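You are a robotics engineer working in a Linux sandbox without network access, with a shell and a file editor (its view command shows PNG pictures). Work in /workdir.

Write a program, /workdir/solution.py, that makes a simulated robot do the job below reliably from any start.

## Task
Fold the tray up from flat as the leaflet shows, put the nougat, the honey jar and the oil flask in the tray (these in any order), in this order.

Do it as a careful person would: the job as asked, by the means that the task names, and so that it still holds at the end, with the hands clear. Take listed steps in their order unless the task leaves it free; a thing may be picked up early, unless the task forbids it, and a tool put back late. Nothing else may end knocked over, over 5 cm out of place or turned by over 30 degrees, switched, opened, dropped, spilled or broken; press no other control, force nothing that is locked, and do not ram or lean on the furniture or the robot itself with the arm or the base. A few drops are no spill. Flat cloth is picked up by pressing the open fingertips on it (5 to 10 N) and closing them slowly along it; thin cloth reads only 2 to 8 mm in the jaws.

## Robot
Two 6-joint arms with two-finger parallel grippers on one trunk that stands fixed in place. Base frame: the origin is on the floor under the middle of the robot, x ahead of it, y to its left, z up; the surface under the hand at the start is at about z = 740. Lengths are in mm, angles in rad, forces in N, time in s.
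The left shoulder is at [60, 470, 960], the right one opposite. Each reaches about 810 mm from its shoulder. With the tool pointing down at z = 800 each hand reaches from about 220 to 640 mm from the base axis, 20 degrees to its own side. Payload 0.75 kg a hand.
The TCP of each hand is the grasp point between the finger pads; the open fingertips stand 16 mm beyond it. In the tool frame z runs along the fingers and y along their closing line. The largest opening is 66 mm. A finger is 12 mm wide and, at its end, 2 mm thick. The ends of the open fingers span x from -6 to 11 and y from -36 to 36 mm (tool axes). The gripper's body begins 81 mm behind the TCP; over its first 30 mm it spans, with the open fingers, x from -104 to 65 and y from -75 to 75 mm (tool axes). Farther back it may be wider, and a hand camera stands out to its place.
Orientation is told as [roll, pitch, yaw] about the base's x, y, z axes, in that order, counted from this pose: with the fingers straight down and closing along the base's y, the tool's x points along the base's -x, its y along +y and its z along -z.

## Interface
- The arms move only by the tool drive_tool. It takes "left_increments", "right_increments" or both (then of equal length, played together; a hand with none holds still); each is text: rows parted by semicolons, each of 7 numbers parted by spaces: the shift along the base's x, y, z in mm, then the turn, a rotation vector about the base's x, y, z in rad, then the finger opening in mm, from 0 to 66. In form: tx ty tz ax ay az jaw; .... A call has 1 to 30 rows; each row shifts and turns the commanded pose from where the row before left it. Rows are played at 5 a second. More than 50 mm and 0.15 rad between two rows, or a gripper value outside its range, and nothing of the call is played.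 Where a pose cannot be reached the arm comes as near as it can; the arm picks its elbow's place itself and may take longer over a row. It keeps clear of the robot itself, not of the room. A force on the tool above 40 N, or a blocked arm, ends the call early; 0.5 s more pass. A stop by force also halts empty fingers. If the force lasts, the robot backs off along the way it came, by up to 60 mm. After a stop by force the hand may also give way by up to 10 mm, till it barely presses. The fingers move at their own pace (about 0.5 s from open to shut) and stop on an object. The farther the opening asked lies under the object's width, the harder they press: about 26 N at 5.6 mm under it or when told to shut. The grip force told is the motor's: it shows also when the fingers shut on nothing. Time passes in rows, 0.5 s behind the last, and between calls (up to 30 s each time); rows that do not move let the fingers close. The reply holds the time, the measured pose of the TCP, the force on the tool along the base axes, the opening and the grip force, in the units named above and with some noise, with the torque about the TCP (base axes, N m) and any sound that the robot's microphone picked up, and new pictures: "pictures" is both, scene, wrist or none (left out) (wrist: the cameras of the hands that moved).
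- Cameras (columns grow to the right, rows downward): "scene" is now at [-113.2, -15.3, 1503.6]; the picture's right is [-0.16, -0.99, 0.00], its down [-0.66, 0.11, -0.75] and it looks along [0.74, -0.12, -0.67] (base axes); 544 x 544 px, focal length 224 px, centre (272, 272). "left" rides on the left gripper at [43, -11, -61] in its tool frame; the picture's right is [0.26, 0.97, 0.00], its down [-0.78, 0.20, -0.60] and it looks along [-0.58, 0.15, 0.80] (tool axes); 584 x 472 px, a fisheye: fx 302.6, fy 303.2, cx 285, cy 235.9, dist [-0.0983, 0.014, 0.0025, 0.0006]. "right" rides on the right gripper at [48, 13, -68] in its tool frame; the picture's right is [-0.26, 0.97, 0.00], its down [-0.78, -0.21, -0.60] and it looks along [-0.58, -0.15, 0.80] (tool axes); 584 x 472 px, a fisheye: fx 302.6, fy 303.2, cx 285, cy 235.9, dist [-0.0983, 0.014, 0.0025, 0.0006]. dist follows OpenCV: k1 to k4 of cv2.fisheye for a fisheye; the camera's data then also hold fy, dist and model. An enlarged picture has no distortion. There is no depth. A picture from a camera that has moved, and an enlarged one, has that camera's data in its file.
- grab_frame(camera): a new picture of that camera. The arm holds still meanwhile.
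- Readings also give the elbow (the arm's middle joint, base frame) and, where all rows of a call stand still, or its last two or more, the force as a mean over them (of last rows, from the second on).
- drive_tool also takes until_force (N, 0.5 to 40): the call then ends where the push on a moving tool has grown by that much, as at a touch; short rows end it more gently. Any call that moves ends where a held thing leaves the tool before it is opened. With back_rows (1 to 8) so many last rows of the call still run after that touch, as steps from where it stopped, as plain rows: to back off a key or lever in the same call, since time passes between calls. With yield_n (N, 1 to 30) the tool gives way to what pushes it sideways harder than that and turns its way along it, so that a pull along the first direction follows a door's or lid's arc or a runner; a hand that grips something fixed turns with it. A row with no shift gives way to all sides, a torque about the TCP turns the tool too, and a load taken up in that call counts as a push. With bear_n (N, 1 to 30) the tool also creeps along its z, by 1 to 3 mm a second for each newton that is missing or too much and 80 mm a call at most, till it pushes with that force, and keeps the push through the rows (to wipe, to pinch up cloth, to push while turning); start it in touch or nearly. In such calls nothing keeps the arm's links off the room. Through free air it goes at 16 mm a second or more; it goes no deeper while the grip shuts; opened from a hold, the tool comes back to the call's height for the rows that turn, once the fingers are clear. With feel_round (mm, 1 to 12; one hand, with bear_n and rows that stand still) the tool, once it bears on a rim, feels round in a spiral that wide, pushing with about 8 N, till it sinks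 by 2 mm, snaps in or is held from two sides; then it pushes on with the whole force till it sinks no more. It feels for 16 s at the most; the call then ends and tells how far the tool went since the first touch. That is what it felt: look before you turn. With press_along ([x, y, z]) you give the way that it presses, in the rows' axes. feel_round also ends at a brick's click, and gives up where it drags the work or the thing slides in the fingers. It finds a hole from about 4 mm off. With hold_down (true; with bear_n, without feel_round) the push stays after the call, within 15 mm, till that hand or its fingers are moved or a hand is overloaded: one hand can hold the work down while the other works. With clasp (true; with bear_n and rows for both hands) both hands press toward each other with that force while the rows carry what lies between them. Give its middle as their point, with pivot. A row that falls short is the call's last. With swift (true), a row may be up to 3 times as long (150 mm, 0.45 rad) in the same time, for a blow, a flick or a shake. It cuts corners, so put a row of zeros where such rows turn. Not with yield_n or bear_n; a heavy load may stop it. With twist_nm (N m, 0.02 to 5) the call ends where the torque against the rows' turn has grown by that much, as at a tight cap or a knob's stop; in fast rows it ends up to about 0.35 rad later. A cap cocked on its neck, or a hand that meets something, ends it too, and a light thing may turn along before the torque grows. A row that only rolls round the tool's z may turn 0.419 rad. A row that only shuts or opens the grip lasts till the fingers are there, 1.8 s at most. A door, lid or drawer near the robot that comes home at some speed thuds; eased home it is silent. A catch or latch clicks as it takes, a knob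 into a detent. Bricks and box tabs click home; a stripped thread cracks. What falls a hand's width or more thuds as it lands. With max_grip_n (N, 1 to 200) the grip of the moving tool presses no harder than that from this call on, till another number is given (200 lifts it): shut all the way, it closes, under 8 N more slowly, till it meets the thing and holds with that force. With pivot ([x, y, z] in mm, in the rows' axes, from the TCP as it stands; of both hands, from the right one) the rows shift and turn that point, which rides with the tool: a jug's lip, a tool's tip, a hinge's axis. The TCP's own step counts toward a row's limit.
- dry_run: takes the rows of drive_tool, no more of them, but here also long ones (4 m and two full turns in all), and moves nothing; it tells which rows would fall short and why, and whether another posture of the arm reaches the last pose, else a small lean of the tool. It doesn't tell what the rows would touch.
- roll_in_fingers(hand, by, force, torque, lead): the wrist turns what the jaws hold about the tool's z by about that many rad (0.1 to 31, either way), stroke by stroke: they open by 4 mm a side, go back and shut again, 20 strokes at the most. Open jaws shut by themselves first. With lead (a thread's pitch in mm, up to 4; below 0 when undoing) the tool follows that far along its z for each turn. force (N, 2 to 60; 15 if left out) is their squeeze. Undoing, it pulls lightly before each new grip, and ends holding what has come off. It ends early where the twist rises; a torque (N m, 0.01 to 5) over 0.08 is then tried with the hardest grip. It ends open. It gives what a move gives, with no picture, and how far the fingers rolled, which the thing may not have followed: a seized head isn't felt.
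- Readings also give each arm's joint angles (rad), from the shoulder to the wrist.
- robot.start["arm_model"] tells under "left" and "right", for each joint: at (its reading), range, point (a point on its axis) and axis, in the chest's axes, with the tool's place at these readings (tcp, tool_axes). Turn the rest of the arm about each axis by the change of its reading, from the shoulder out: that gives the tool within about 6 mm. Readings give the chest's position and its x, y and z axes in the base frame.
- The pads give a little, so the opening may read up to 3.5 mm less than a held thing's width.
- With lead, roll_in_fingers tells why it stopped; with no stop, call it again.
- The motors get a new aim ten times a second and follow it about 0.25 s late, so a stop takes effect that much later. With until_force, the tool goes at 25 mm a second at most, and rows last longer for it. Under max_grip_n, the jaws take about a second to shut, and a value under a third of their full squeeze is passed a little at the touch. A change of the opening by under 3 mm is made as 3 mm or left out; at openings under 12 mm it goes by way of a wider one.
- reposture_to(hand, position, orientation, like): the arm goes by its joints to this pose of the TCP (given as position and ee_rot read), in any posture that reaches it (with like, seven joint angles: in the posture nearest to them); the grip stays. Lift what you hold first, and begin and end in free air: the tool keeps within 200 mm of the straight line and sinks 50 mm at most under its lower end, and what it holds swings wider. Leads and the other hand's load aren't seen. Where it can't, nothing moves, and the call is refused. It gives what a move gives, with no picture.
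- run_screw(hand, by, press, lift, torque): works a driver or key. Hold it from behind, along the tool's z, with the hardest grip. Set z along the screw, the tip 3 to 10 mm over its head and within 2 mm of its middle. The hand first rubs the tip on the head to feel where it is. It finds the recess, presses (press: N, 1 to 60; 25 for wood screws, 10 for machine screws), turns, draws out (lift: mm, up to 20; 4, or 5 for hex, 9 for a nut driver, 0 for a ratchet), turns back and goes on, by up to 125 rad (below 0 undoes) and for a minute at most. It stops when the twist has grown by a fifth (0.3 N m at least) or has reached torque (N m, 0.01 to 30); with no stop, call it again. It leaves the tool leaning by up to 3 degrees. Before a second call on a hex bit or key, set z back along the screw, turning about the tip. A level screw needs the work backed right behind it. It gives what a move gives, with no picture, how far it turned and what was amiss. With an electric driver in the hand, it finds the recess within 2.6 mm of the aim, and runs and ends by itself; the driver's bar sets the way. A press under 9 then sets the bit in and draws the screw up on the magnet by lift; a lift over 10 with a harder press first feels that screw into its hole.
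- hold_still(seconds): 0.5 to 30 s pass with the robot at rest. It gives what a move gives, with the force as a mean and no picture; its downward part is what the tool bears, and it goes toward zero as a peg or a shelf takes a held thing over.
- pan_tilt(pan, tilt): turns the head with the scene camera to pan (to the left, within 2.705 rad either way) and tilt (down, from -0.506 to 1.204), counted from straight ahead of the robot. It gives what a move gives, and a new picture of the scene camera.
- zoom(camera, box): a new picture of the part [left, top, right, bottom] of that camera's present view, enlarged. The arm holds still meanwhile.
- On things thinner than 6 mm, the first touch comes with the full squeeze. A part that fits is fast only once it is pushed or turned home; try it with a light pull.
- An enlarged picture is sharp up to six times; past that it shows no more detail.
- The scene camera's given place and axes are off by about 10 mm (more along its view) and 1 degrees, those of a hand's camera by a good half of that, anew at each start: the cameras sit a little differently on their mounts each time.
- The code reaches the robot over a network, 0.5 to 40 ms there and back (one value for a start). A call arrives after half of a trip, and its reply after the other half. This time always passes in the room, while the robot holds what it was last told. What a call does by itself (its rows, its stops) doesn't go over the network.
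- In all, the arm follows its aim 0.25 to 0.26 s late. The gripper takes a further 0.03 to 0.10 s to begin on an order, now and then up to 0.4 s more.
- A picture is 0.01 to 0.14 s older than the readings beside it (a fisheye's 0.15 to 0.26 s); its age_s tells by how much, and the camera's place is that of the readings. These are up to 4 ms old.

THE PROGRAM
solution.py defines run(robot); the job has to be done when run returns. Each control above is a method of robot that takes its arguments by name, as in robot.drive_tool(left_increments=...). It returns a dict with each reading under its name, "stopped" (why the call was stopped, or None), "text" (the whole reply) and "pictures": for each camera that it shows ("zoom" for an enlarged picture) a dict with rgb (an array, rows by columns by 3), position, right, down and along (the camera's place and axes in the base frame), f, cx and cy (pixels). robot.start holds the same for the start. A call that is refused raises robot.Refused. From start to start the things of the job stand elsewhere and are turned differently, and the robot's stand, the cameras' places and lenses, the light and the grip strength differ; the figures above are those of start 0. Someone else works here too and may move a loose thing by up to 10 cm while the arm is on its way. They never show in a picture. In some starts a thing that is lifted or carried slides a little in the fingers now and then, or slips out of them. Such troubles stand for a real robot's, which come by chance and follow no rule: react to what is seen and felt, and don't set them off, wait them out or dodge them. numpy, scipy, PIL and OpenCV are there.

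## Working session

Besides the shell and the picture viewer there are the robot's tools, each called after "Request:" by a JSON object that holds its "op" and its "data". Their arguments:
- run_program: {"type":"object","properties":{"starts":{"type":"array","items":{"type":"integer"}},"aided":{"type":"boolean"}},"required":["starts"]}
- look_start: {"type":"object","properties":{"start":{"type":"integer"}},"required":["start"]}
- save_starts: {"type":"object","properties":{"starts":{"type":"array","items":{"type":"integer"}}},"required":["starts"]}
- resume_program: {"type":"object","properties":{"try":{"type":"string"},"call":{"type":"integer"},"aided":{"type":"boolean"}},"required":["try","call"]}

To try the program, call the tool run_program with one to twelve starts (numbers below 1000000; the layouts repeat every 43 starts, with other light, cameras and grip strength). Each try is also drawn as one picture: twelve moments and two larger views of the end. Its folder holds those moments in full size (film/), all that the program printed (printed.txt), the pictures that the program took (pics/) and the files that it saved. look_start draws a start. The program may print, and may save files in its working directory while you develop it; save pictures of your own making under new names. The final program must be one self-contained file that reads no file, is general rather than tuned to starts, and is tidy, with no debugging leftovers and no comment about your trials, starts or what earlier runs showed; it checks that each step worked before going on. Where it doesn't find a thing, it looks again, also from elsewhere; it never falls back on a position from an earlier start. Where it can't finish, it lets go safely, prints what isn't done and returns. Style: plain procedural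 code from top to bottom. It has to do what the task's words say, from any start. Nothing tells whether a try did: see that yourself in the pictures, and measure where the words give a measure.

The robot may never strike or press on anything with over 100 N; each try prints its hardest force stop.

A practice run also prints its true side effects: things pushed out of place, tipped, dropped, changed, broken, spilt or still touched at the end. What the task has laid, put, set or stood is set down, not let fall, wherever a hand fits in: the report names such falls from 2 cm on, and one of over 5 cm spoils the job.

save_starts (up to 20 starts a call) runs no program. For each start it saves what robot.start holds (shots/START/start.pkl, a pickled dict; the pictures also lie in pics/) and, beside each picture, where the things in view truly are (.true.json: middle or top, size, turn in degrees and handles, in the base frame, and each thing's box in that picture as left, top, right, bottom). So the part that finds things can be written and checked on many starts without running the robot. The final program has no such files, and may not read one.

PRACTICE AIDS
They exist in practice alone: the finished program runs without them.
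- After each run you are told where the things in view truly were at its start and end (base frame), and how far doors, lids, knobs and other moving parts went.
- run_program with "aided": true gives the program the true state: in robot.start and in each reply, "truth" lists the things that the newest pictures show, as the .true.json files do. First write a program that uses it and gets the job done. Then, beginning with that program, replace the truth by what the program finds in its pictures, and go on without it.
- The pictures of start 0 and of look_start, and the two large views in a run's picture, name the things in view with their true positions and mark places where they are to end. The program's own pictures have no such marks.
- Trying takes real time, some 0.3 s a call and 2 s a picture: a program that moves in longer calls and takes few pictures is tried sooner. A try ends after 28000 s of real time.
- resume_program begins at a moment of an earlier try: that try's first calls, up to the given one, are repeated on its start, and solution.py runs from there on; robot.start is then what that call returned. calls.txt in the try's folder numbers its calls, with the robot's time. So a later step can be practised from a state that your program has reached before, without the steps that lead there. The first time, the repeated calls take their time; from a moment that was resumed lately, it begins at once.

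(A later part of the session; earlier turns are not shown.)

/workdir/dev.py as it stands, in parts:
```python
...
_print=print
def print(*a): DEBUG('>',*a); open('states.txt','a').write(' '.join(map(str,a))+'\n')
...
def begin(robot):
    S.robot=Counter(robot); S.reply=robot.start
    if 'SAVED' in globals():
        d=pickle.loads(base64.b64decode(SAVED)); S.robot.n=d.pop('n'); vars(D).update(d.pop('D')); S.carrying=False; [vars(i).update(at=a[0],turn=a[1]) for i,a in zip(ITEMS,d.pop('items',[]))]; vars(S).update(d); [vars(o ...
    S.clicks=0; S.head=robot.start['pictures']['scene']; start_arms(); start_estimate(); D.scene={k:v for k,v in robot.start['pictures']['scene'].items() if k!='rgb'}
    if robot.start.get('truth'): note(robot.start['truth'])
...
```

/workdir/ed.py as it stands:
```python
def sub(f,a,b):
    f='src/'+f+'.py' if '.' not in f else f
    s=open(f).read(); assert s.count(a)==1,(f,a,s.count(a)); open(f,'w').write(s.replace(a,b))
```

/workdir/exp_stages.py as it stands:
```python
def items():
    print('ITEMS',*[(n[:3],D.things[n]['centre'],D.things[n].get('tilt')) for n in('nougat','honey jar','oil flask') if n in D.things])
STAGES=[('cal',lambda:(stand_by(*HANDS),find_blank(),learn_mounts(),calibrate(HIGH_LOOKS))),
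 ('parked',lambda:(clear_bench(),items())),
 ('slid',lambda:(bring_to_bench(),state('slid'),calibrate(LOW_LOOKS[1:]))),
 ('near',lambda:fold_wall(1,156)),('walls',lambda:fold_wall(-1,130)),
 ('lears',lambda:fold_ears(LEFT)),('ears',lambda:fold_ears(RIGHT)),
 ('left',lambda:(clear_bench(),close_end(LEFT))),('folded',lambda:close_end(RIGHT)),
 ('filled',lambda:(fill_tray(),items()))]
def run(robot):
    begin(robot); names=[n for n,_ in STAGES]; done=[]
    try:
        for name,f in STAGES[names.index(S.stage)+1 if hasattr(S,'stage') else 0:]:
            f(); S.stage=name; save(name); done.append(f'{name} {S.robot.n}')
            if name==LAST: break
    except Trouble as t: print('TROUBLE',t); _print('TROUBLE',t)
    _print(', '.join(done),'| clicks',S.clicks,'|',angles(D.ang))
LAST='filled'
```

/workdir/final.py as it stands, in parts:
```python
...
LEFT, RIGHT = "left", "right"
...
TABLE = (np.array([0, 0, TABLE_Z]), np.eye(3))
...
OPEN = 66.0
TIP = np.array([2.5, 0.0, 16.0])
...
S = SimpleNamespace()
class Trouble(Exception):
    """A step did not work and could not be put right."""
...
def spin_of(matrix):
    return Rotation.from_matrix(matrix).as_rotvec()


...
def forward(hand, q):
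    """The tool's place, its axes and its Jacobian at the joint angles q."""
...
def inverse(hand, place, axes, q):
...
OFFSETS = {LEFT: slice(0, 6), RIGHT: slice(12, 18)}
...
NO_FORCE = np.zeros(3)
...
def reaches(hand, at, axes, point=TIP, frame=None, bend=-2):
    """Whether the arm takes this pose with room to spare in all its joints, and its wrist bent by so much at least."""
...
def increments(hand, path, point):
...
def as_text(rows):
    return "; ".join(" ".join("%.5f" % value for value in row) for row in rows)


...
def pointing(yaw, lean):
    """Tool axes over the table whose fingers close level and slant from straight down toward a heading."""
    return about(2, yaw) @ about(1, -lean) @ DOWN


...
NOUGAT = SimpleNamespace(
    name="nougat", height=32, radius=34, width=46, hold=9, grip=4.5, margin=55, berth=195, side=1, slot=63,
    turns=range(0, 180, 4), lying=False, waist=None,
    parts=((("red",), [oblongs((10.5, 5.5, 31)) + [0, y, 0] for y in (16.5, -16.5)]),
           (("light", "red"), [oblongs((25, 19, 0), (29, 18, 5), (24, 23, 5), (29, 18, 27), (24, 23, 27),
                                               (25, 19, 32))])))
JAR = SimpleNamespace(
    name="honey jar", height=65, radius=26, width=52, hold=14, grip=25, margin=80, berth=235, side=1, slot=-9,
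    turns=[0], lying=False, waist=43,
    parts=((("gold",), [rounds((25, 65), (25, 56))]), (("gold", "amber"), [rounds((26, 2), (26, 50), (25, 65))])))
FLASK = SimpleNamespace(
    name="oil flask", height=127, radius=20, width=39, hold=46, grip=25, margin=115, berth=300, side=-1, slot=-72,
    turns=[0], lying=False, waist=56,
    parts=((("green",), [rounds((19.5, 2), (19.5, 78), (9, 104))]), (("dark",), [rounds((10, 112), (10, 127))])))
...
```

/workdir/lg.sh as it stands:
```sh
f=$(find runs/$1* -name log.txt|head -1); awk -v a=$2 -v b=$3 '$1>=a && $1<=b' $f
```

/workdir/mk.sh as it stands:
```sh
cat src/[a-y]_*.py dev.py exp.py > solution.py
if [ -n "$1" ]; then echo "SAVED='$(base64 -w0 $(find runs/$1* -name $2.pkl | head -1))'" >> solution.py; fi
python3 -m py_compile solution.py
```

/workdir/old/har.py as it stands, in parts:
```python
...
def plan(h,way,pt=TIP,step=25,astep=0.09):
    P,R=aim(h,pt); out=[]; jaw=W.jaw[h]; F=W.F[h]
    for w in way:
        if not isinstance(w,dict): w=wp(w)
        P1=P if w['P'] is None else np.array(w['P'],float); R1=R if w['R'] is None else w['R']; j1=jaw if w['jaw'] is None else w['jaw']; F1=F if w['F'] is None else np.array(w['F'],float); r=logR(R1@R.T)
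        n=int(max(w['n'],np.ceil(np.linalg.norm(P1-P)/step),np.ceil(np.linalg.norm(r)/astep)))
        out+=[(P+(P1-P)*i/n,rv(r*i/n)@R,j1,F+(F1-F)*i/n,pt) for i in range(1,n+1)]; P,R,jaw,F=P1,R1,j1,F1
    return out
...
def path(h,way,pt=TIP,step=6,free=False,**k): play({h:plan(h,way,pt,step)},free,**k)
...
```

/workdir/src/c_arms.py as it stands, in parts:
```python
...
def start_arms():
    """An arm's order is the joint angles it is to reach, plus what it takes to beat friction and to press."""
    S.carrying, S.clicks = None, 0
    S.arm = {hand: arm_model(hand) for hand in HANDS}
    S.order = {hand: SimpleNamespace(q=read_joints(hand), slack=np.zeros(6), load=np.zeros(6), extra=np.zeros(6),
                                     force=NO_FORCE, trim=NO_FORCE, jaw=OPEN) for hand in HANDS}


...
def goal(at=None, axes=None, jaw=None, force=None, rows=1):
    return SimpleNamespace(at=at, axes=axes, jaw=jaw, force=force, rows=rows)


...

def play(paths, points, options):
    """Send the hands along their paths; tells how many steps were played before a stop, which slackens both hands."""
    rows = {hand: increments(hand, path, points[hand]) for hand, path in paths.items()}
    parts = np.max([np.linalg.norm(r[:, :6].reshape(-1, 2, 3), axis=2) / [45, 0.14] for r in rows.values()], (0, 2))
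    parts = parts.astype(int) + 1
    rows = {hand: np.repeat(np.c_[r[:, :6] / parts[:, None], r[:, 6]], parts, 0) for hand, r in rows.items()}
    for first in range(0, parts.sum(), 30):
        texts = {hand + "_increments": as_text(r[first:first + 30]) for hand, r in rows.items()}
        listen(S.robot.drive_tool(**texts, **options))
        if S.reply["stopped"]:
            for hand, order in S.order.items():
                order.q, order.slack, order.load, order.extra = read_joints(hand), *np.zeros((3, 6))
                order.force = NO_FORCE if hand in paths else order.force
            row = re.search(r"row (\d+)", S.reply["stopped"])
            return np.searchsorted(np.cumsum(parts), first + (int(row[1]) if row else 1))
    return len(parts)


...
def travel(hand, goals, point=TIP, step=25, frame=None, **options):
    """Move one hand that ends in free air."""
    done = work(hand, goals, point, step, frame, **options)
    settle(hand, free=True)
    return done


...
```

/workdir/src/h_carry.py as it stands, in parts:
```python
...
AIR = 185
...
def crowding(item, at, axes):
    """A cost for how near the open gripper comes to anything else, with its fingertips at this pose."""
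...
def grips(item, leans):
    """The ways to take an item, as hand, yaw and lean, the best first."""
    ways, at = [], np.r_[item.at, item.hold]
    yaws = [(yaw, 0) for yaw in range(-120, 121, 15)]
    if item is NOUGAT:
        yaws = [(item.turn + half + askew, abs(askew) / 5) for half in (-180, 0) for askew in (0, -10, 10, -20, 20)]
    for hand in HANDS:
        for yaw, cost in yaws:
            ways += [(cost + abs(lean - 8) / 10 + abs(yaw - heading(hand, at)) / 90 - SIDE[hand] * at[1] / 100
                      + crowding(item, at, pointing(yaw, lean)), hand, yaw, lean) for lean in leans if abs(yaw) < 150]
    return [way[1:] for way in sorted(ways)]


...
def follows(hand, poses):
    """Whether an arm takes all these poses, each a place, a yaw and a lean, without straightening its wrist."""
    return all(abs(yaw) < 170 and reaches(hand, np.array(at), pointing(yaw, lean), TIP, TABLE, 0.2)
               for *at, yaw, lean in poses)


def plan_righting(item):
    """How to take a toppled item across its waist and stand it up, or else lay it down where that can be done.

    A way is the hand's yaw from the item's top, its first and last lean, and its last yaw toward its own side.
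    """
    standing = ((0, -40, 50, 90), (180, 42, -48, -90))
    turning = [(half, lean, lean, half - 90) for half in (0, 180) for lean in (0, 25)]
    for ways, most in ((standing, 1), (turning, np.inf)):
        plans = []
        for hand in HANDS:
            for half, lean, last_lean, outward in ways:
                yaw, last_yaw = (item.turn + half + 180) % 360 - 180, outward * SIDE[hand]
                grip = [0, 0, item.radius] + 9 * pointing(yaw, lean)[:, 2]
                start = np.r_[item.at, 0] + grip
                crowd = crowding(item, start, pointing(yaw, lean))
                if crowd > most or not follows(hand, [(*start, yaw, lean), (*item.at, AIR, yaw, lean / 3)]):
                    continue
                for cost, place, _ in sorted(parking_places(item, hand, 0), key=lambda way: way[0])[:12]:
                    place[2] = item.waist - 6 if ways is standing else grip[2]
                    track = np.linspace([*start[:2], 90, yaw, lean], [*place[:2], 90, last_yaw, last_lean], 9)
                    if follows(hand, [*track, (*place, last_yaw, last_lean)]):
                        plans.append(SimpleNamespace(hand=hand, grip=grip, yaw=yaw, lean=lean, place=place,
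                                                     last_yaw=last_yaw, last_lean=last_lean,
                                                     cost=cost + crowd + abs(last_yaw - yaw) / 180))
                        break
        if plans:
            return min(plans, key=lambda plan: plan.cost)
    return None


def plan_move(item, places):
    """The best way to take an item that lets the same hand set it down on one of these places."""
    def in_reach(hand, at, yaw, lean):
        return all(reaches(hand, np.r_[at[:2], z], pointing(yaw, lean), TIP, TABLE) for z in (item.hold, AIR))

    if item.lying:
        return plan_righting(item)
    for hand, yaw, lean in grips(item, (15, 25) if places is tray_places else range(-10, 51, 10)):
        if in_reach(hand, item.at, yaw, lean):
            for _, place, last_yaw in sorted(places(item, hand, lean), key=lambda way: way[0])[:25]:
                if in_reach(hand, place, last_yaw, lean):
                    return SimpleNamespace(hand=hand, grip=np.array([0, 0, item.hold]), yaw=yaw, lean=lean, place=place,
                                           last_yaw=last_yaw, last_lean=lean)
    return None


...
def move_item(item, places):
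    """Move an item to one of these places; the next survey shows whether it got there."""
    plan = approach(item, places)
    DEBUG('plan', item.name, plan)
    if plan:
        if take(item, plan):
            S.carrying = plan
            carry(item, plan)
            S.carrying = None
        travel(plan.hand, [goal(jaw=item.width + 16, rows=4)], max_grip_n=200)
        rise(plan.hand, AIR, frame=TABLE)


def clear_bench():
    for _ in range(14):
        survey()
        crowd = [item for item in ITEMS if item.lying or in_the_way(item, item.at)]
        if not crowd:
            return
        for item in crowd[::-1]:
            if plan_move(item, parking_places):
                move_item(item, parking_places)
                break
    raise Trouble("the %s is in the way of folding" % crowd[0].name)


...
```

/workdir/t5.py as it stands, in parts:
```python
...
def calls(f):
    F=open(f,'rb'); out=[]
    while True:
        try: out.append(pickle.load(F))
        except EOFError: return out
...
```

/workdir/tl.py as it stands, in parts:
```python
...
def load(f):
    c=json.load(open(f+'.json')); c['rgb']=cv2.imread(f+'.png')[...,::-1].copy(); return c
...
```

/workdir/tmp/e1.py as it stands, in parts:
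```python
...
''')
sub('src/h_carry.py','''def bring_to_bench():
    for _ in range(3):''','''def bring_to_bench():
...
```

```bash
cd /workdir; sh lg.sh 120_start73 52 110 | cut -c1-260; sed -n 1,60p src/a_geometry.py | grep -n "def " ; python3 - <<'E'
import pickle
f=open('runs/120_start73/calls.pkl','rb')
while True:
    try: n,k,a,o=pickle.load(f)
    except EOFError: break
    if 62<=n<=74 and k=='drive_tool': print(n,o['text'][:420].replace('\n',' | '))
E
```

```text
52 stand_by l n2 aim 330 240 400 err 0.6 -0.5 5.4 rot -0.1 -0.8 -0.2 F 0 0 0 | 4 -4 4 jaw 66 66.0 0 
52 stand_by r n11 aim 330 -240 400 err 3.1 2.3 -2.1 rot -0.7 -0.0 0.1 F 0 0 0 | -4 -3 -4 jaw 66 65.8 0 
53 search scene [  0.8 372.   28.    1.2]
55 spot nougat scene {'score': 0.5, 'lying': 0.0, 'turn': 88.0, 'at': [492.0, 310.0]} [0.5, 0.0]
55 spot honey jar scene {'score': 0.43, 'lying': 0.0, 'turn': 0.0, 'at': [208.0, 174.0]} [0.43, 0.49]
55 spot oil flask scene {'score': 0.7, 'lying': 0.0, 'turn': 0.0, 'at': [338.0, -492.0]} [0.7, 0.69]
56 swing l n12 aim 208 174 185 err -3.4 2.4 1.2 rot -0.1 0.2 0.2 F 0 0 0 | 0 -1 1 jaw 66 66.0 0 
57 approach l n9 aim 208 174 87 err -3.0 3.8 -5.8 rot 0.6 0.6 0.1 F 0 0 0 | -0 -1 2 jaw 66 66.0 0 
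58 approach l n1 aim 208 174 87 err -3.5 3.6 -5.1 rot 0.5 0.6 0.2 F 0 0 0 | 1 -2 -4 jaw 66 66.0 0 
59 approach l n1 aim 208 174 87 err -0.4 1.5 -1.3 rot 0.4 0.0 0.2 F 0 0 0 | 0 -0 -3 jaw 66 66.0 0 
61 spot honey jar left {'score': 0.74, 'lying': 0.0, 'turn': 0.0, 'at': [204.0, 172.0]} [0.7, 0.0]
61 plan honey jar namespace(hand='left', grip=array([ 0,  0, 14]), yaw=-15, lean=-10, place=array([340., 490.,  14.]), last_yaw=0, last_lean=-10)
62 take l n2 aim 204 172 73 err 0.7 -0.6 -0.8 rot 0.0 -0.2 -0.2 F 0 0 0 | 0 -1 2 jaw 66 66.0 0 
63 >   # 63 left hand out of reach, approached as far as the arm can: row 4 (row 4: the arm would meet the robot's body; short by 6.0 mm and 0.0 rad)
63 take l n10 aim 204 172 14 err 0.4 -0.6 39.8 rot 0.1 -0.1 0.1 F 0 0 0 | 1 -2 3 jaw 66 66.0 0 
64 move_item l n4 aim 69 209 54 err 0.1 0.3 -0.2 rot 0.1 0.0 -0.0 F 0 0 0 | -1 -1 2 jaw 66 66.0 0 
65 rise l n9 aim 204 172 185 err -1.1 -1.5 1.5 rot -0.1 0.4 -0.7 F 0 0 0 | -0 0 -5 jaw 66 66.0 0 
66 stand_by l n9 aim 330 240 400 err 2.0 -6.2 -0.4 rot 0.5 0.3 0.1 F 0 0 0 | -4 4 -4 jaw 66 66.0 0 
66 stand_by r n2 aim 330 -240 400 err 3.7 2.9 -1.4 rot -0.7 -0.0 0.1 F 0 0 0 | 4 4 4 jaw 66 65.8 0 
67 search scene [  0.8 372.   28.    1.2]
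69 spot nougat scene {'score': 0.5, 'lying': 0.0, 'turn': 88.0, 'at': [492.0, 310.0]} [0.5, 0.0]
69 spot honey jar scene {'score': 0.42, 'lying': 0.0, 'turn': 0.0, 'at': [208.0, 176.0]} [0.42, 0.5]
69 spot oil flask scene {'score': 0.7, 'lying': 0.0, 'turn': 0.0, 'at': [338.0, -492.0]} [0.7, 0.69]
70 swing l n12 aim 208 176 185 err 2.0 0.3 -0.1 rot 0.4 -0.1 -0.2 F 0 0 0 | -0 -2 2 jaw 66 66.0 0 
71 approach l n9 aim 208 176 87 err 0.4 3.1 -4.0 rot 0.1 0.2 -0.1 F 0 0 0 | 1 -2 2 jaw 66 66.0 0 
72 approach l n1 aim 208 176 87 err -1.2 2.7 -3.2 rot 0.3 0.3 0.4 F 0 0 0 | 0 -1 -4 jaw 66 66.0 0 
73 approach l n1 aim 208 176 87 err -0.0 0.6 -0.2 rot -0.0 -0.1 -0.1 F 0 0 0 | -0 1 -5 jaw 66 66.0 0 
75 spot honey jar left {'score': 0.76, 'lying': 0.0, 'turn': 0.0, 'at': [204.0, 172.0]} [0.7, 0.0]
76 approach l n1 aim 204 172 87 err 0.4 0.2 1.7 rot 0.2 0.2 -0.3 F 0 0 0 | -1 4 -0 jaw 66 66.0 0 
78 spot honey jar left {'score': 0.77, 'lying': 0.0, 'turn': 0.0, 'at': [205.0, 172.0]} [0.72, 0.0]
78 plan honey jar namespace(hand='left', grip=array([ 0,  0, 14]), yaw=-15, lean=-10, place=array([340., 490.,  14.]), last_yaw=0, last_lean=-10)
79 take l n2 aim 205 172 73 err 0.5 -2.2 0.7 rot -0.2 -0.2 0.1 F 0 0 0 | 2 -1 2 jaw 66 66.0 0 
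80 take l n1 aim 205 172 73 err -1.3 -1.4 0.2 rot 0.0 0.1 0.1 F 0 0 0 | 0 -2 0 jaw 66 66.0 0 
81 take l n1 aim 205 172 73 err -1.0 1.9 -0.7 rot 0.3 0.1 -0.1 F 0 0 0 | 3 -4 -2 jaw 66 66.0 0 
82 take l n1 aim 205 172 73 err -1.1 0.8 -0.2 rot -0.1 0.2 0.2 F 0 0 0 | -1 1 -1 jaw 66 66.0 0 
83 >   # 83 left hand out of reach, approached as far as the arm can: row 5 (row 5: the arm would meet the robot's body; short by 5.0 mm and 0.0 rad)
83 take l n10 aim 205 172 14 err -0.3 0.8 36.6 rot -0.1 -0.2 0.3 F 0 0 0 | 0 -1 2 jaw 66 66.0 0 
84 move_item l n4 aim 70 209 51 err 0.1 0.3 -0.3 rot 0.0 -0.1 -0.0 F 0 0 0 | -1 -1 3 jaw 66 66.0 0 
85 rise l n9 aim 204 173 185 err 2.9 0.1 -1.3 rot -0.0 0.2 -0.2 F 0 0 0 | -0 -0 -4 jaw 66 66.0 0 
86 stand_by l n8 aim 330 240 400 err 1.1 -1.1 -0.1 rot -0.4 -0.1 0.2 F 0 0 0 | -4 4 -5 jaw 66 66.0 0 
86 stand_by r n2 aim 330 -240 400 err -0.8 -0.1 -0.4 rot -0.0 0.2 -0.2 F 0 0 0 | 4 2 3 jaw 66 65.8 0 
87 search scene [  0.8 372.   28.    1.2]
89 spot nougat scene {'score': 0.51, 'lying': 0.0, 'turn': 88.0, 'at': [492.0, 310.0]} [0.51, 0.0]
89 spot honey jar scene {'score': 0.42, 'lying': 0.0, 'turn': 0.0, 'at': [208.0, 176.0]} [0.42, 0.5]
89 spot oil flask scene {'score': 0.7, 'lying': 0.0, 'turn': 0.0, 'at': [338.0, -492.0]} [0.7, 0.69]
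90 swing l n12 aim 208 176 185 err 1.1 -0.7 0.2 rot 0.2 -0.0 0.2 F 0 0 0 | 1 -1 3 jaw 66 66.0 0 
91 approach l n9 aim 208 176 87 err -2.1 1.7 0.5 rot 0.3 -0.1 -0.1 F 0 0 0 | 0 -0 2 jaw 66 66.0 0 
93 spot honey jar left {'score': 0.76, 'lying': 0.0, 'turn': 0.0, 'at': [204.0, 172.0]} [0.71, 0.0]
94 approach l n1 aim 204 172 87 err -2.8 2.2 -3.0 rot 0.2 0.5 -0.1 F 0 0 0 | -2 4 2 jaw 66 66.0 0 
95 approach l n1 aim 204 172 87 err 0.4 -1.7 -0.5 rot -0.1 -0.1 0.2 F 0 0 0 | -1 0 -4 jaw 66 66.0 0 
97 spot honey jar left {'score': 0.77, 'lying': 0.0, 'turn': 0.0, 'at': [205.0, 172.0]} [0.72, 0.0]
97 plan honey jar namespace(hand='left', grip=array([ 0,  0, 14]), yaw=-15, lean=-10, place=array([340., 490.,  14.]), last_yaw=0, last_lean=-10)
98 take l n2 aim 205 172 73 err 0.8 -1.4 0.1 rot 0.0 0.1 0.2 F 0 0 0 | 0 -0 1 jaw 66 66.0 0 
99 take l n1 aim 205 172 73 err 0.2 0.2 -0.3 rot -0.2 -0.1 0.1 F 0 0 0 | 3 -5 -3 jaw 66 66.0 0 
100 >   # 100 left hand out of reach, approached as far as the arm can: row 4 (row 4: the arm would meet the robot's body; short by 6.0 mm and 0.0 rad)
100 take l n10 aim 205 172 14 err -1.2 1.6 42.2 rot -0.2 -0.2 0.3 F 0 0 0 | 1 -1 2 jaw 66 66.0 0 
101 move_item l n4 aim 71 210 56 err 0.1 0.3 -0.2 rot 0.1 -0.0 -0.0 F 0 0 0 | -1 -0 3 jaw 66 66.0 0 
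102 rise l n8 aim 204 174 185 err 1.0 -0.7 -0.3 rot 0.1 0.2 -0.6 F 0 0 0 | 0 0 -3 jaw 66 66.0 0 
103 stand_by l n9 aim 330 240 400 err 2.4 -6.5 -2.5 rot 0.2 0.1 0.0 F 0 0 0 | -4 4 -5 jaw 66 66.0 0 
103 stand_by r n2 aim 330 -240 400 err -0.3 -0.9 1.6 rot 0.2 -0.2 -0.2 F 0 0 0 | -3 -2 -3 jaw 66 65.8 0 
104 search scene [  0.8 372.   28.    1.2]
106 spot nougat scene {'score': 0.51, 'lying': 0.0, 'turn': 88.0, 'at': [492.0, 310.0]} [0.51, 0.0]
106 spot honey jar scene {'score': 0.43, 'lying': 0.0, 'turn': 0.0, 'at': [208.0, 176.0]} [0.43, 0.5]
106 spot oil flask scene {'score': 0.7, 'lying': 0.0, 'turn': 0.0, 'at': [338.0, -492.0]} [0.7, 0.69]
107 swing l n12 aim 208 176 185 err 4.2 0.7 -0.1 rot 0.2 -0.1 0.1 F 0 0 0 | 1 -1 2 jaw 66 66.0 0 
108 approach l n9 aim 208 176 87 err -3.5 2.5 0.1 rot 0.6 0.4 0.1 F 0 0 0 | 1 -1 3 jaw 66 66.0 0 
109 approach l n1 aim 208 176 87 err -1.6 1.0 -0.9 rot -0.2 0.3 -0.4 F 0 0 0 | -1 2 0 jaw 66 66.0 0 
34:def spin(vector):
41:def spin_of(matrix):
45:def about(axis, degrees):
49:def orthonormal(matrix):
54:def unit(vector):
59:def project(picture, points, place, axes):
62 t: 81.0 | left_position: [212.0, 171.1, 825.4] | left_ee_rot: [0.037, 0.129, -0.379] | left_wrist_force: [0.0, -1.3, 1.5] | left_ft_torque: [0.12, 0.01, 0.01] | left_width: 66.0 | left_gripper_force: 0.1 | left_joint angles: [1.068, 0.29, 0.0, 2.044, 0.068, 0.934, 0.642] | left_elbow: [129.0, 345.0, 1231.0] | right_position: [337.7, -241.2, 1154.4] | right_ee_rot: [-0.044, -0.007, 0.03] | right_wrist_force: [-3.7, -2.9, -3.2] | right_ft_tor
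63 t: 82.4 | left_position: [211.1, 170.9, 807.0] | left_ee_rot: [0.036, 0.129, -0.38] | left_wrist_force: [1.3, -1.9, 2.6] | left_ft_torque: [0.17, 0.06, -0.04] | left_width: 66.0 | left_gripper_force: 0.0 | left_joint angles: [1.072, 0.333, 0.0, 2.056, 0.072, 0.878, 0.639] | left_elbow: [133.8, 334.0, 1224.0] | left hand out of reach, approached as far as the arm can: row 4 (row 4: the arm would meet the robot's body; short by 6.0 mm a
64 t: 83.7 | left_position: [210.9, 171.1, 806.8] | left_ee_rot: [0.036, 0.131, -0.38] | left_wrist_force: [0.3, -1.2, 2.0] | left_mean force: [0.79, -1.18, 2.35] | left_ft_torque: [0.17, 0.04, -0.03] | left_width: 66.0 | left_gripper_force: 0.0 | left_joint angles: [1.072, 0.333, 0.0, 2.056, 0.072, 0.876, 0.639] | left_elbow: [133.8, 334.0, 1224.0] | right_position: [337.7, -241.2, 1154.5] | right_ee_rot: [-0.044, -0.007, 0.03] | right_wrist_
65 t: 86.0 | left_position: [212.9, 170.3, 939.5] | left_ee_rot: [0.047, 0.124, -0.363] | left_wrist_force: [-0.4, 0.4, -4.6] | left_ft_torque: [-0.12, -0.03, -0.02] | left_width: 66.0 | left_gripper_force: 0.0 | left_joint angles: [1.072, 0.086, 0.0, 1.883, 0.047, 1.299, 0.689] | left_elbow: [100.9, 396.0, 1254.0] | right_position: [337.8, -241.1, 1154.5] | right_ee_rot: [-0.045, -0.007, 0.03] | right_wrist_force: [-2.4, -1.9, -2.5] | right_f
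66 t: 88.3 | left_position: [338.9, 234.8, 1155.3] | left_ee_rot: [0.063, -0.047, -0.038] | left_wrist_force: [-3.9, 3.5, -3.8] | left_ft_torque: [-0.11, -0.07, -0.04] | left_width: 66.0 | left_gripper_force: 0.2 | left_joint angles: [0.744, 0.077, 0.0, 1.154, -0.082, 1.915, 0.677] | left_elbow: [121.1, 414.1, 1254.9] | right_position: [337.7, -241.4, 1153.6] | right_ee_rot: [-0.045, -0.005, 0.03] | right_wrist_force: [4.4, 4.2, 4.5] | right_f
70 t: 92.3 | left_position: [219.9, 176.5, 938.1] | left_ee_rot: [0.054, 0.122, -0.353] | left_wrist_force: [-0.1, -1.5, 2.5] | left_ft_torque: [0.17, 0.03, -0.06] | left_width: 66.0 | left_gripper_force: 0.1 | left_joint angles: [1.049, 0.082, 0.0, 1.894, 0.038, 1.295, 0.679] | left_elbow: [102.1, 397.1, 1254.2] | right_position: [337.4, -241.6, 1153.7] | right_ee_rot: [-0.045, -0.005, 0.03] | right_wrist_force: [3.9, 2.5, 3.8] | right_ft_tor
71 t: 94.7 | left_position: [216.2, 179.0, 836.1] | left_ee_rot: [0.038, 0.136, -0.375] | left_wrist_force: [1.0, -1.9, 2.2] | left_ft_torque: [0.15, 0.06, -0.02] | left_width: 66.0 | left_gripper_force: 0.1 | left_joint angles: [1.045, 0.257, 0.0, 2.049, 0.066, 0.969, 0.625] | left_elbow: [127.1, 353.9, 1235.1] | right_position: [337.3, -241.7, 1153.7] | right_ee_rot: [-0.045, -0.005, 0.03] | right_wrist_force: [2.9, 3.3, 3.0] | right_ft_torq
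72 t: 95.4 | left_position: [214.7, 178.7, 836.9] | left_ee_rot: [0.04, 0.138, -0.366] | left_wrist_force: [0.5, -0.6, -3.8] | left_ft_torque: [-0.13, -0.05, 0.02] | left_width: 66.0 | left_gripper_force: 0.2 | left_joint angles: [1.049, 0.255, 0.0, 2.049, 0.066, 0.97, 0.637] | left_elbow: [126.1, 355.0, 1235.1] | right_position: [337.2, -241.8, 1153.7] | right_ee_rot: [-0.045, -0.005, 0.03] | right_wrist_force: [4.2, 2.4, 3.5] | right_ft_torq
73 t: 96.1 | left_position: [215.7, 176.5, 840.0] | left_ee_rot: [0.038, 0.129, -0.375] | left_wrist_force: [-0.1, 0.7, -4.7] | left_ft_torque: [-0.14, 0.02, 0.03] | left_width: 66.0 | left_gripper_force: 0.1 | left_joint angles: [1.052, 0.25, 0.0, 2.042, 0.061, 0.976, 0.637] | left_elbow: [125.0, 356.1, 1236.0] | right_position: [337.2, -241.8, 1153.8] | right_ee_rot: [-0.045, -0.005, 0.03] | right_wrist_force: [2.9, 3.1, 2.8] | right_ft_torq
```

```bash
cd /workdir; grep -h "plan honey" $(find runs -path "*start30*" -name log.txt) | cut -c1-200 | head; cat > exp.py <<'E'
def dry(hand, poses):
    order=S.order[hand]; kept=dict(vars(order)); path=[]
    for at,axes in poses:
        q=inverse(hand,TABLE[0]+at-axes@TIP,axes,S.arm[hand].at)-S.x[OFFSETS[hand]]
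        path.append((q,OPEN,NO_FORCE))
    rows=increments(hand,path,TIP); vars(order).update(kept)
    return S.robot._r.dry_run(**{hand+'_increments':as_text(rows)})
def run(robot):
    begin(robot)
    import time
    for at in ([204,172],):
        JAR.at=np.array(at,float); NOUGAT.at=np.array([492,310.]); FLASK.at=np.array([338,-492.])
        k=0
        for lean in (-30,-20,-10,0,10):
            line=[]
            for yaw in (-90,-60,-30,-15,0,15,30,60,90):
                A=pointing(yaw,lean)
                if not reaches(LEFT,np.r_[at,14],A,TIP,TABLE): line.append('x'); continue
                r=dry(LEFT,[(np.r_[at,z],A) for z in (185,60,45,30,14)])
                if k<2 or (k<6 and 'short' not in r['text']): _print({a:b for a,b in r.items() if a!='truth'}); k+=1+4*(k>=2)
                m=re.search(r'row (\d)',r['text']); line.append(m[1] if m else 'ok')
            _print(lean,line)
E
sh mk.sh 120_start73 cal
```

```text
(no output)
```

Request:
{"op": "resume_program", "data": {"try": "120_start73", "call": 25}}

```text
start 73: the program ran to its end; ended at 36 s after 44 calls; force stops 0; side effects: none; picture: runs/121_start73/film.png
truly, at the start (base frame, mm): tray middle [371.0, 28.0, 741.0], turned 68.0 degrees; nougat middle [493.0, 310.0, 756.0], turned -94.0 degrees; tray inside top [367.0, 29.0, 743.0], turned 68.0 degrees; honey jar middle [204.0, 174.0, 772.0], turned 117.0 degrees; oil flask middle [225.0, -358.0, 803.0], turned -13.0 degrees; tray right inner wall middle [449.0, 216.0, 741.0], turned to 0.0 degrees (shut 90.0, open 0.0); tray right wall top middle [438.0, 189.0, 741.0], turned to 0.0 degrees (shut 90.0, open 0.0); tray right back ear middle [341.0, 196.0, 741.0], turned to 0.0 degrees (shut 90.0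, open 0.0); tray right outer wall middle [426.0, 162.0, 741.0], turned to 0.0 degrees (shut 90.0, open 0.0); tray right front ear middle [511.0, 126.0, 741.0], turned to 0.0 degrees (shut 90.0, open 0.0); tray back wall middle [285.0, 63.0, 741.0], turned to 0.0 degrees (shut 90.0, open 0.0); porch pitcher middle [710.0, -560.0, 824.0], turned 35.0 degrees; tray front wall middle [457.0, -8.0, 741.0], turned to 0.0 degrees (shut 90.0, open 0.0); tray left inner wall middle [293.0, -161.0, 741.0], turned to 0.0 degrees (shut 90.0, open 0.0); tray left front ear middle [400.0, -141.0, 741.0], turned to 0.0 degrees (shut 90.0, open 0.0); tray left wall top middle [304.0, -134.0, 741.0], turned to 0.0 degrees (shut 90.0, open 0.0)
truly, at the end (base frame, mm): tray middle [371.0, 28.0, 741.0], turned 68.0 degrees; nougat middle [493.0, 310.0, 756.0], turned -94.0 degrees; tray inside top [367.0, 29.0, 743.0], turned 68.0 degrees; honey jar middle [204.0, 174.0, 772.0], turned 117.0 degrees; oil flask middle [225.0, -358.0, 803.0], turned -13.0 degrees; tray right outer wall middle [426.0, 162.0, 741.0], turned to 0.0 degrees (shut 90.0, open 0.0); tray right wall top middle [438.0, 189.0, 741.0], turned to 0.0 degrees (shut 90.0, open 0.0); tray right inner wall middle [449.0, 216.0, 741.0], turned to 0.0 degrees (shut 90.0, open 0.0); tray left outer wall middle [315.0, -106.0, 741.0], turned to 0.0 degrees (shut 90.0, open 0.0); tray left wall top middle [304.0, -134.0, 741.0], turned to 0.0 degrees (shut 90.0, open 0.0); tray left inner wall middle [293.0, -161.0, 741.0], turned to 0.0 degrees (shut 90.0, open 0.0); tray right front ear middle [511.0, 126.0, 741.0], turned to 0.0 degrees (shut 90.0, open 0.0); tray right back ear middle [341.0, 196.0, 741.0], turned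 to 0.0 degrees (shut 90.0, open 0.0); tray left front ear middle [400.0, -141.0, 741.0], turned to 0.0 degrees (shut 90.0, open 0.0); tray left back ear middle [231.0, -71.0, 741.0], turned to 0.0 degrees (shut 90.0, open 0.0); tray front wall middle [457.0, -8.0, 741.0], turned to 0.0 degrees (shut 90.0, open 0.0)
truly, parts that move: tray right inner wall turns from 90 (shut) to 0 (open) degrees: 0 at the start, 0 to 0 on the way, 0 at the end; tray right wall top turns from 90 (shut) to 0 (open) degrees: 0 at the start, 0 to 0 on the way, 0 at the end; tray right back ear turns from 90 (shut) to 0 (open) degrees: 0 at the start, 0 to 0 on the way, 0 at the end; tray right outer wall turns from 90 (shut) to 0 (open) degrees: 0 at the start, 0 to 0 on the way, 0 at the end; tray right front ear turns from 90 (shut) to 0 (open) degrees: 0 at the start, 0 to 0 on the way, 0 at the end; tray back wall turns from 90 (shut) to 0 (open) degrees: 0 at the start, 0 to 0 on the way, 0 at the end; tray front wall turns from 90 (shut) to 0 (open) degrees: 0 at the start, 0 to 0 on the way, 0 at the end; tray left inner wall turns from 90 (shut) to 0 (open) degrees: 0 at the start, 0 to 0 on the way, 0 at the end
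{'stopped': None, 'text': "left hand would fall short: row 2, 3, 4, 5 (row 2: the arm would meet the robot's body; short by 33.0 mm and 0.0 rad; no clear posture reaches the last pose from here)", 'left hand would fall short': "row 2, 3, 4, 5 (row 2: the arm would meet the robot's body; short by 33.0 mm and 0.0 rad; no clear posture reaches the last pose from here)", 'pictures': {}}
{'stopped': None, 'text': "left hand would fall short: row 2, 3, 4, 5 (row 2: the arm would meet the robot's body; short by 31.0 mm and 0.017 rad; no clear posture reaches the last pose from here)", 'left hand would fall short': "row 2, 3, 4, 5 (row 2: the arm would meet the robot's body; short by 31.0 mm and 0.017 rad; no clear posture reaches the last pose from here)", 'pictures': {}}
{'stopped': None, 'text': 'every row is in reach', 'every row is in reach': '', 'pictures': {}}
-30 ['2', '2', '4', 'ok', 'ok', 'ok', '4', '2', '2']
-20 ['2', '2', '2', '5', 'ok', 'ok', '3', '2', '2']
-10 ['2', '2', '2', '3', 'ok', '5', '2', '2', '2']
0 ['2', '2', '2', '2', '4', '4', '2', '2', '2']
10 ['2', '2', '2', '2', '3', '3', '2', '2', 'x']
```

```bash
cd /workdir; python3 - <<'E'
from ed import sub
sub('src/c_arms.py','''def play(paths, points, options):''','''def clears_body(hand, at, axes):
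    """Whether the robot, asked without moving, lets an open hand come down to this pose, with a little to spare."""
    order = S.order[hand]
    place, turn, _ = forward(hand, order.q + order.slack + order.load + order.extra)
    q = inverse(hand, TABLE[0] + at - [4, 0, 4] - axes @ TIP, axes, S.arm[hand].at)
    low, tool, _ = forward(hand, q - S.x[OFFSETS[hand]])
    rows = [[*(low + [0, 0, 170] - place), *spin_of(tool @ turn.T), OPEN], [0, 0, -170, 0, 0, 0, OPEN]]
    return "robot's body" not in S.robot.dry_run(**{hand + "_increments": as_text(rows)})["text"]


def play(paths, points, options):''')
sub('src/c_arms.py','S.carrying, S.clicks = None, 0','S.carrying, S.clicks, S.missed = None, 0, []')
sub('src/h_carry.py','''    """The ways to take an item, as hand, yaw and lean, the best first."""''','''    """The ways to take an item, as hand, yaw and lean, the best first; one that has missed it counts as worse."""''')
sub('src/h_carry.py','''                      + crowding(item, at, pointing(yaw, lean)), hand, yaw, lean) for lean in leans if abs(yaw) < 150]''',
'''                      + crowding(item, at, pointing(yaw, lean)) + 2 * S.missed.count((item.name, hand, yaw, lean)),
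                      hand, yaw, lean) for lean in leans if abs(yaw) < 150]''')
sub('src/h_carry.py','''                if crowd > most or not follows(hand, [(*start, yaw, lean), (*item.at, AIR, yaw, lean / 3)]):
                    continue
''','''                if (crowd > most or not follows(hand, [(*start, yaw, lean), (*item.at, AIR, yaw, lean / 3)])
                        or not clears_body(hand, start, pointing(yaw, lean))):
                    continue
''')
sub('src/h_carry.py','''    for hand, yaw, lean in grips(item, (15, 25) if places is tray_places else range(-10, 51, 10)):
        if in_reach(hand, item.at, yaw, lean):
''','''    leans = (15, 25) if places is tray_places else range(-30 if item.at[0] < 250 else -10, 51, 10)
    for hand, yaw, lean in grips(item, leans):
        if in_reach(hand, item.at, yaw, lean) and clears_body(hand, np.r_[item.at, item.hold], pointing(yaw, lean)):
''')
sub('src/h_carry.py','''            S.carrying = None
        travel(plan.hand, [goal(jaw=item.width + 16''','''            S.carrying = None
        else:
            S.missed.append((item.name, plan.hand, plan.yaw, plan.lean))
        travel(plan.hand, [goal(jaw=item.width + 16''')
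sub('src/h_carry.py','''    raise Trouble("the %s is in the way of folding" % crowd[0].name)''','''    raise Trouble("in the way of folding: the %s" % " and the ".join(item.name for item in crowd))''')
E
sed -i 's/S.carrying=False;/S.carrying=False; S.missed=[];/' dev.py
cp exp_stages.py exp.py; sed -i "s/LAST='filled'/LAST='slid'/" exp.py; sh mk.sh; awk 'length>120' src/*.py | grep -v DEBUG
```

```text
(no output)
```

Request:
{"op": "run_program", "data": {"starts": [73,30,116], "aided": true}}

```text
start 73: the program ran to its end; ended at 207 s after 176 calls; force stops 0; side effects: none; picture: runs/122_start73/film.png
truly, at the start (base frame, mm): tray middle [371.0, 28.0, 741.0], turned 68.0 degrees; nougat middle [493.0, 310.0, 756.0], turned -94.0 degrees; tray inside top [367.0, 29.0, 743.0], turned 68.0 degrees; honey jar middle [204.0, 174.0, 772.0], turned 117.0 degrees; oil flask middle [225.0, -358.0, 803.0], turned -13.0 degrees; tray right inner wall middle [449.0, 216.0, 741.0], turned to 0.0 degrees (shut 90.0, open 0.0); tray right wall top middle [438.0, 189.0, 741.0], turned to 0.0 degrees (shut 90.0, open 0.0); tray right back ear middle [341.0, 196.0, 741.0], turned to 0.0 degrees (shut 90.0, open 0.0); tray right outer wall middle [426.0, 162.0, 741.0], turned to 0.0 degrees (shut 90.0, open 0.0); tray right front ear middle [511.0, 126.0, 741.0], turned to 0.0 degrees (shut 90.0, open 0.0); tray back wall middle [285.0, 63.0, 741.0], turned to 0.0 degrees (shut 90.0, open 0.0); porch pitcher middle [710.0, -560.0, 824.0], turned 35.0 degrees; tray front wall middle [457.0, -8.0, 741.0], turned to 0.0 degrees (shut 90.0, open 0.0); tray left inner wall middle [293.0, -161.0, 741.0], turned to 0.0 degrees (shut 90.0, open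 0.0); tray left front ear middle [400.0, -141.0, 741.0], turned to 0.0 degrees (shut 90.0, open 0.0); tray left wall top middle [304.0, -134.0, 741.0], turned to 0.0 degrees (shut 90.0, open 0.0)
truly, at the end (base frame, mm): tray middle [385.0, -2.0, 741.0], turned 89.0 degrees; nougat middle [501.0, 490.0, 756.0], turned 0.0 degrees; tray inside top [381.0, -2.0, 743.0], turned 89.0 degrees; honey jar middle [339.0, 491.0, 772.0], turned 132.0 degrees; oil flask middle [337.0, -493.0, 803.0], turned -12.0 degrees; tray left front ear middle [475.0, -147.0, 742.0], turned to 0.0 degrees (shut 90.0, open 0.0); tray right front ear middle [479.0, 142.0, 742.0], turned to 0.0 degrees (shut 90.0, open 0.0); tray right outer wall middle [387.0, 143.0, 742.0], turned to 0.0 degrees (shut 90.0, open 0.0); tray left outer wall middle [383.0, -147.0, 742.0], turned to 0.0 degrees (shut 90.0, open 0.0); tray right wall top middle [387.0, 173.0, 742.0], turned to 0.2 degrees (shut 90.0, open 0.0); tray left wall top middle [383.0, -176.0, 742.0], turned to 0.1 degrees (shut 90.0, open 0.0); tray front wall middle [478.0, -3.0, 742.0], turned to 0.0 degrees (shut 90.0, open 0.0); tray right inner wall middle [388.0, 203.0, 742.0], turned to -0.0 degrees (shut 90.0, open 0.0); tray left inner wall middle [383.0, -206.0, 742.0], turned to -0.0 degrees (shut 90.0, open 0.0); gift tray leaflet middle [634.0, -92.0, 873.0], turned -88.0 degrees; tray right back ear middle [295.0, 144.0, 742.0], turned to 0.0 degrees (shut 90.0, open 0.0)
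truly, parts that move: tray right inner wall turns from 90 (shut) to 0 (open) degrees: 0 at the start, 0 to 0 on the way, -0 at the end; tray right wall top turns from 90 (shut) to 0 (open) degrees: 0 at the start, 0 to 0.2 on the way, 0.2 at the end; tray right back ear turns from 90 (shut) to 0 (open) degrees: 0 at the start, 0 to 0 on the way, 0 at the end; tray right outer wall turns from 90 (shut) to 0 (open) degrees: 0 at the start, 0 to 0 on the way, 0 at the end; tray right front ear turns from 90 (shut) to 0 (open) degrees: 0 at the start, 0 to 0 on the way, 0 at the end; tray back wall turns from 90 (shut) to 0 (open) degrees: 0 at the start, 0 to 0 on the way, 0 at the end; tray front wall turns from 90 (shut) to 0 (open) degrees: 0 at the start, 0 to 0 on the way, 0 at the end; tray left inner wall turns from 90 (shut) to 0 (open) degrees: 0 at the start, 0 to 0 on the way, -0 at the end
cal 25, parked 130, slid 176 | clicks 0 |

start 30: the program ran to its end; ended at 207 s after 174 calls; force stops 0; side effects: none; picture: runs/122_start30/film.png
truly, at the start (base frame, mm): tray middle [371.0, 28.0, 741.0], turned 68.0 degrees; nougat middle [493.0, 310.0, 756.0], turned -94.0 degrees; tray inside top [367.0, 29.0, 743.0], turned 68.0 degrees; honey jar middle [204.0, 174.0, 772.0], turned 117.0 degrees; oil flask middle [225.0, -358.0, 803.0], turned -13.0 degrees; tray right back ear middle [341.0, 196.0, 741.0], turned to 0.0 degrees (shut 90.0, open 0.0); tray right outer wall middle [426.0, 162.0, 741.0], turned to 0.0 degrees (shut 90.0, open 0.0); tray right wall top middle [438.0, 189.0, 741.0], turned to 0.0 degrees (shut 90.0, open 0.0); tray right inner wall middle [449.0, 216.0, 741.0], turned to 0.0 degrees (shut 90.0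, open 0.0); tray back wall middle [285.0, 63.0, 741.0], turned to 0.0 degrees (shut 90.0, open 0.0); tray right front ear middle [511.0, 126.0, 741.0], turned to 0.0 degrees (shut 90.0, open 0.0); tray front wall middle [457.0, -8.0, 741.0], turned to 0.0 degrees (shut 90.0, open 0.0); porch pitcher middle [710.0, -560.0, 824.0], turned 35.0 degrees; tray left back ear middle [231.0, -71.0, 741.0], turned to 0.0 degrees (shut 90.0, open 0.0); tray left outer wall middle [315.0, -106.0, 741.0], turned to 0.0 degrees (shut 90.0, open 0.0); tray left inner wall middle [293.0, -161.0, 741.0], turned to 0.0 degrees (shut 90.0, open 0.0)
truly, at the end (base frame, mm): tray middle [387.0, -1.0, 742.0], turned 90.0 degrees; nougat middle [502.0, 491.0, 756.0], turned 0.0 degrees; tray inside top [383.0, -1.0, 743.0], turned 90.0 degrees; honey jar middle [340.0, 491.0, 772.0], turned 118.0 degrees; oil flask middle [337.0, -495.0, 803.0], turned -12.0 degrees; tray left front ear middle [478.0, -146.0, 742.0], turned to 0.0 degrees (shut 90.0, open 0.0); tray right front ear middle [480.0, 143.0, 742.0], turned to 0.0 degrees (shut 90.0, open 0.0); tray left outer wall middle [386.0, -146.0, 741.0], turned to -0.0 degrees (shut 90.0, open 0.0); tray right outer wall middle [388.0, 144.0, 741.0], turned to -0.0 degrees (shut 90.0, open 0.0); tray left wall top middle [385.0, -176.0, 742.0], turned to 0.1 degrees (shut 90.0, open 0.0); tray front wall middle [480.0, -2.0, 742.0], turned to 0.0 degrees (shut 90.0, open 0.0); tray right wall top middle [388.0, 174.0, 742.0], turned to 0.1 degrees (shut 90.0, open 0.0); tray left inner wall middle [385.0, -205.0, 742.0], turned to -0.0 degrees (shut 90.0, open 0.0); tray right inner wall middle [388.0, 203.0, 742.0], turned to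 -0.0 degrees (shut 90.0, open 0.0); gift tray leaflet middle [634.0, -92.0, 873.0], turned -88.0 degrees; tray right back ear middle [296.0, 144.0, 742.0], turned to 0.0 degrees (shut 90.0, open 0.0)
truly, parts that move: tray right back ear turns from 90 (shut) to 0 (open) degrees: 0 at the start, 0 to 0 on the way, 0 at the end; tray right outer wall turns from 90 (shut) to 0 (open) degrees: 0 at the start, 0 to 0 on the way, -0 at the end; tray right wall top turns from 90 (shut) to 0 (open) degrees: 0 at the start, 0 to 0.1 on the way, 0.1 at the end; tray right inner wall turns from 90 (shut) to 0 (open) degrees: 0 at the start, 0 to 0 on the way, -0 at the end; tray back wall turns from 90 (shut) to 0 (open) degrees: 0 at the start, 0 to 0 on the way, 0 at the end; tray right front ear turns from 90 (shut) to 0 (open) degrees: 0 at the start, 0 to 0 on the way, 0 at the end; tray front wall turns from 90 (shut) to 0 (open) degrees: 0 at the start, 0 to 0 on the way, 0 at the end; tray left back ear turns from 90 (shut) to 0 (open) degrees: 0 at the start, 0 to 0 on the way, 0 at the end
cal 25, parked 128, slid 174 | clicks 0 |

start 116: the program ran to its end; ended at 204 s after 173 calls; force stops 0; side effects: none; picture: runs/122_start116/film.png
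truly, at the start (base frame, mm): tray middle [371.0, 28.0, 741.0], turned 68.0 degrees; nougat middle [493.0, 310.0, 756.0], turned -94.0 degrees; tray inside top [367.0, 29.0, 743.0], turned 68.0 degrees; honey jar middle [204.0, 174.0, 772.0], turned 117.0 degrees; oil flask middle [225.0, -358.0, 803.0], turned -13.0 degrees; tray right back ear middle [341.0, 196.0, 741.0], turned to 0.0 degrees (shut 90.0, open 0.0); tray right outer wall middle [426.0, 162.0, 741.0], turned to 0.0 degrees (shut 90.0, open 0.0); tray right wall top middle [438.0, 189.0, 741.0], turned to 0.0 degrees (shut 90.0, open 0.0); tray right inner wall middle [449.0, 216.0, 741.0], turned to 0.0 degrees (shut 90.0, open 0.0); porch pitcher middle [710.0, -560.0, 824.0], turned 35.0 degrees; tray back wall middle [285.0, 63.0, 741.0], turned to 0.0 degrees (shut 90.0, open 0.0); tray right front ear middle [511.0, 126.0, 741.0], turned to 0.0 degrees (shut 90.0, open 0.0); tray front wall middle [457.0, -8.0, 741.0], turned to 0.0 degrees (shut 90.0, open 0.0); tray left back ear middle [231.0, -71.0, 741.0], turned to 0.0 degrees (shut 90.0, open 0.0); tray left outer wall middle [315.0, -106.0, 741.0], turned to 0.0 degrees (shut 90.0, open 0.0); tray left wall top middle [304.0, -134.0, 741.0], turned to 0.0 degrees (shut 90.0, open 0.0)
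truly, at the end (base frame, mm): tray middle [387.0, 0.0, 742.0], turned 89.0 degrees; nougat middle [502.0, 491.0, 756.0], turned -1.0 degrees; tray inside top [383.0, 0.0, 743.0], turned 89.0 degrees; honey jar middle [340.0, 492.0, 772.0], turned 132.0 degrees; oil flask middle [341.0, -493.0, 803.0], turned -12.0 degrees; tray left front ear middle [477.0, -146.0, 742.0], turned to 0.0 degrees (shut 90.0, open 0.0); tray right front ear middle [481.0, 143.0, 742.0], turned to 0.0 degrees (shut 90.0, open 0.0); tray left outer wall middle [386.0, -145.0, 741.0], turned to -0.0 degrees (shut 90.0, open 0.0); tray right outer wall middle [389.0, 145.0, 741.0], turned to -0.0 degrees (shut 90.0, open 0.0); tray left wall top middle [385.0, -175.0, 742.0], turned to 0.1 degrees (shut 90.0, open 0.0); tray right wall top middle [389.0, 175.0, 742.0], turned to 0.1 degrees (shut 90.0, open 0.0); tray front wall middle [480.0, -1.0, 742.0], turned to 0.0 degrees (shut 90.0, open 0.0); tray left inner wall middle [385.0, -204.0, 742.0], turned to -0.0 degrees (shut 90.0, open 0.0); tray right inner wall middle [389.0, 204.0, 742.0], turned to -0.0 degrees (shut 90.0, open 0.0); gift tray leaflet middle [634.0, -92.0, 873.0], turned -88.0 degrees; tray right back ear middle [297.0, 145.0, 742.0], turned to 0.0 degrees (shut 90.0, open 0.0)
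truly, parts that move: tray right back ear turns from 90 (shut) to 0 (open) degrees: 0 at the start, 0 to 0 on the way, 0 at the end; tray right outer wall turns from 90 (shut) to 0 (open) degrees: 0 at the start, 0 to 0 on the way, -0 at the end; tray right wall top turns from 90 (shut) to 0 (open) degrees: 0 at the start, 0 to 0.1 on the way, 0.1 at the end; tray right inner wall turns from 90 (shut) to 0 (open) degrees: 0 at the start, 0 to 0 on the way, -0 at the end; tray back wall turns from 90 (shut) to 0 (open) degrees: 0 at the start, 0 to 0 on the way, 0 at the end; tray right front ear turns from 90 (shut) to 0 (open) degrees: 0 at the start, 0 to 0 on the way, 0 at the end; tray front wall turns from 90 (shut) to 0 (open) degrees: 0 at the start, 0 to 0 on the way, 0 at the end; tray left back ear turns from 90 (shut) to 0 (open) degrees: 0 at the start, 0 to 0 on the way, 0 at the end
cal 25, parked 127, slid 173 | clicks 0 |
```

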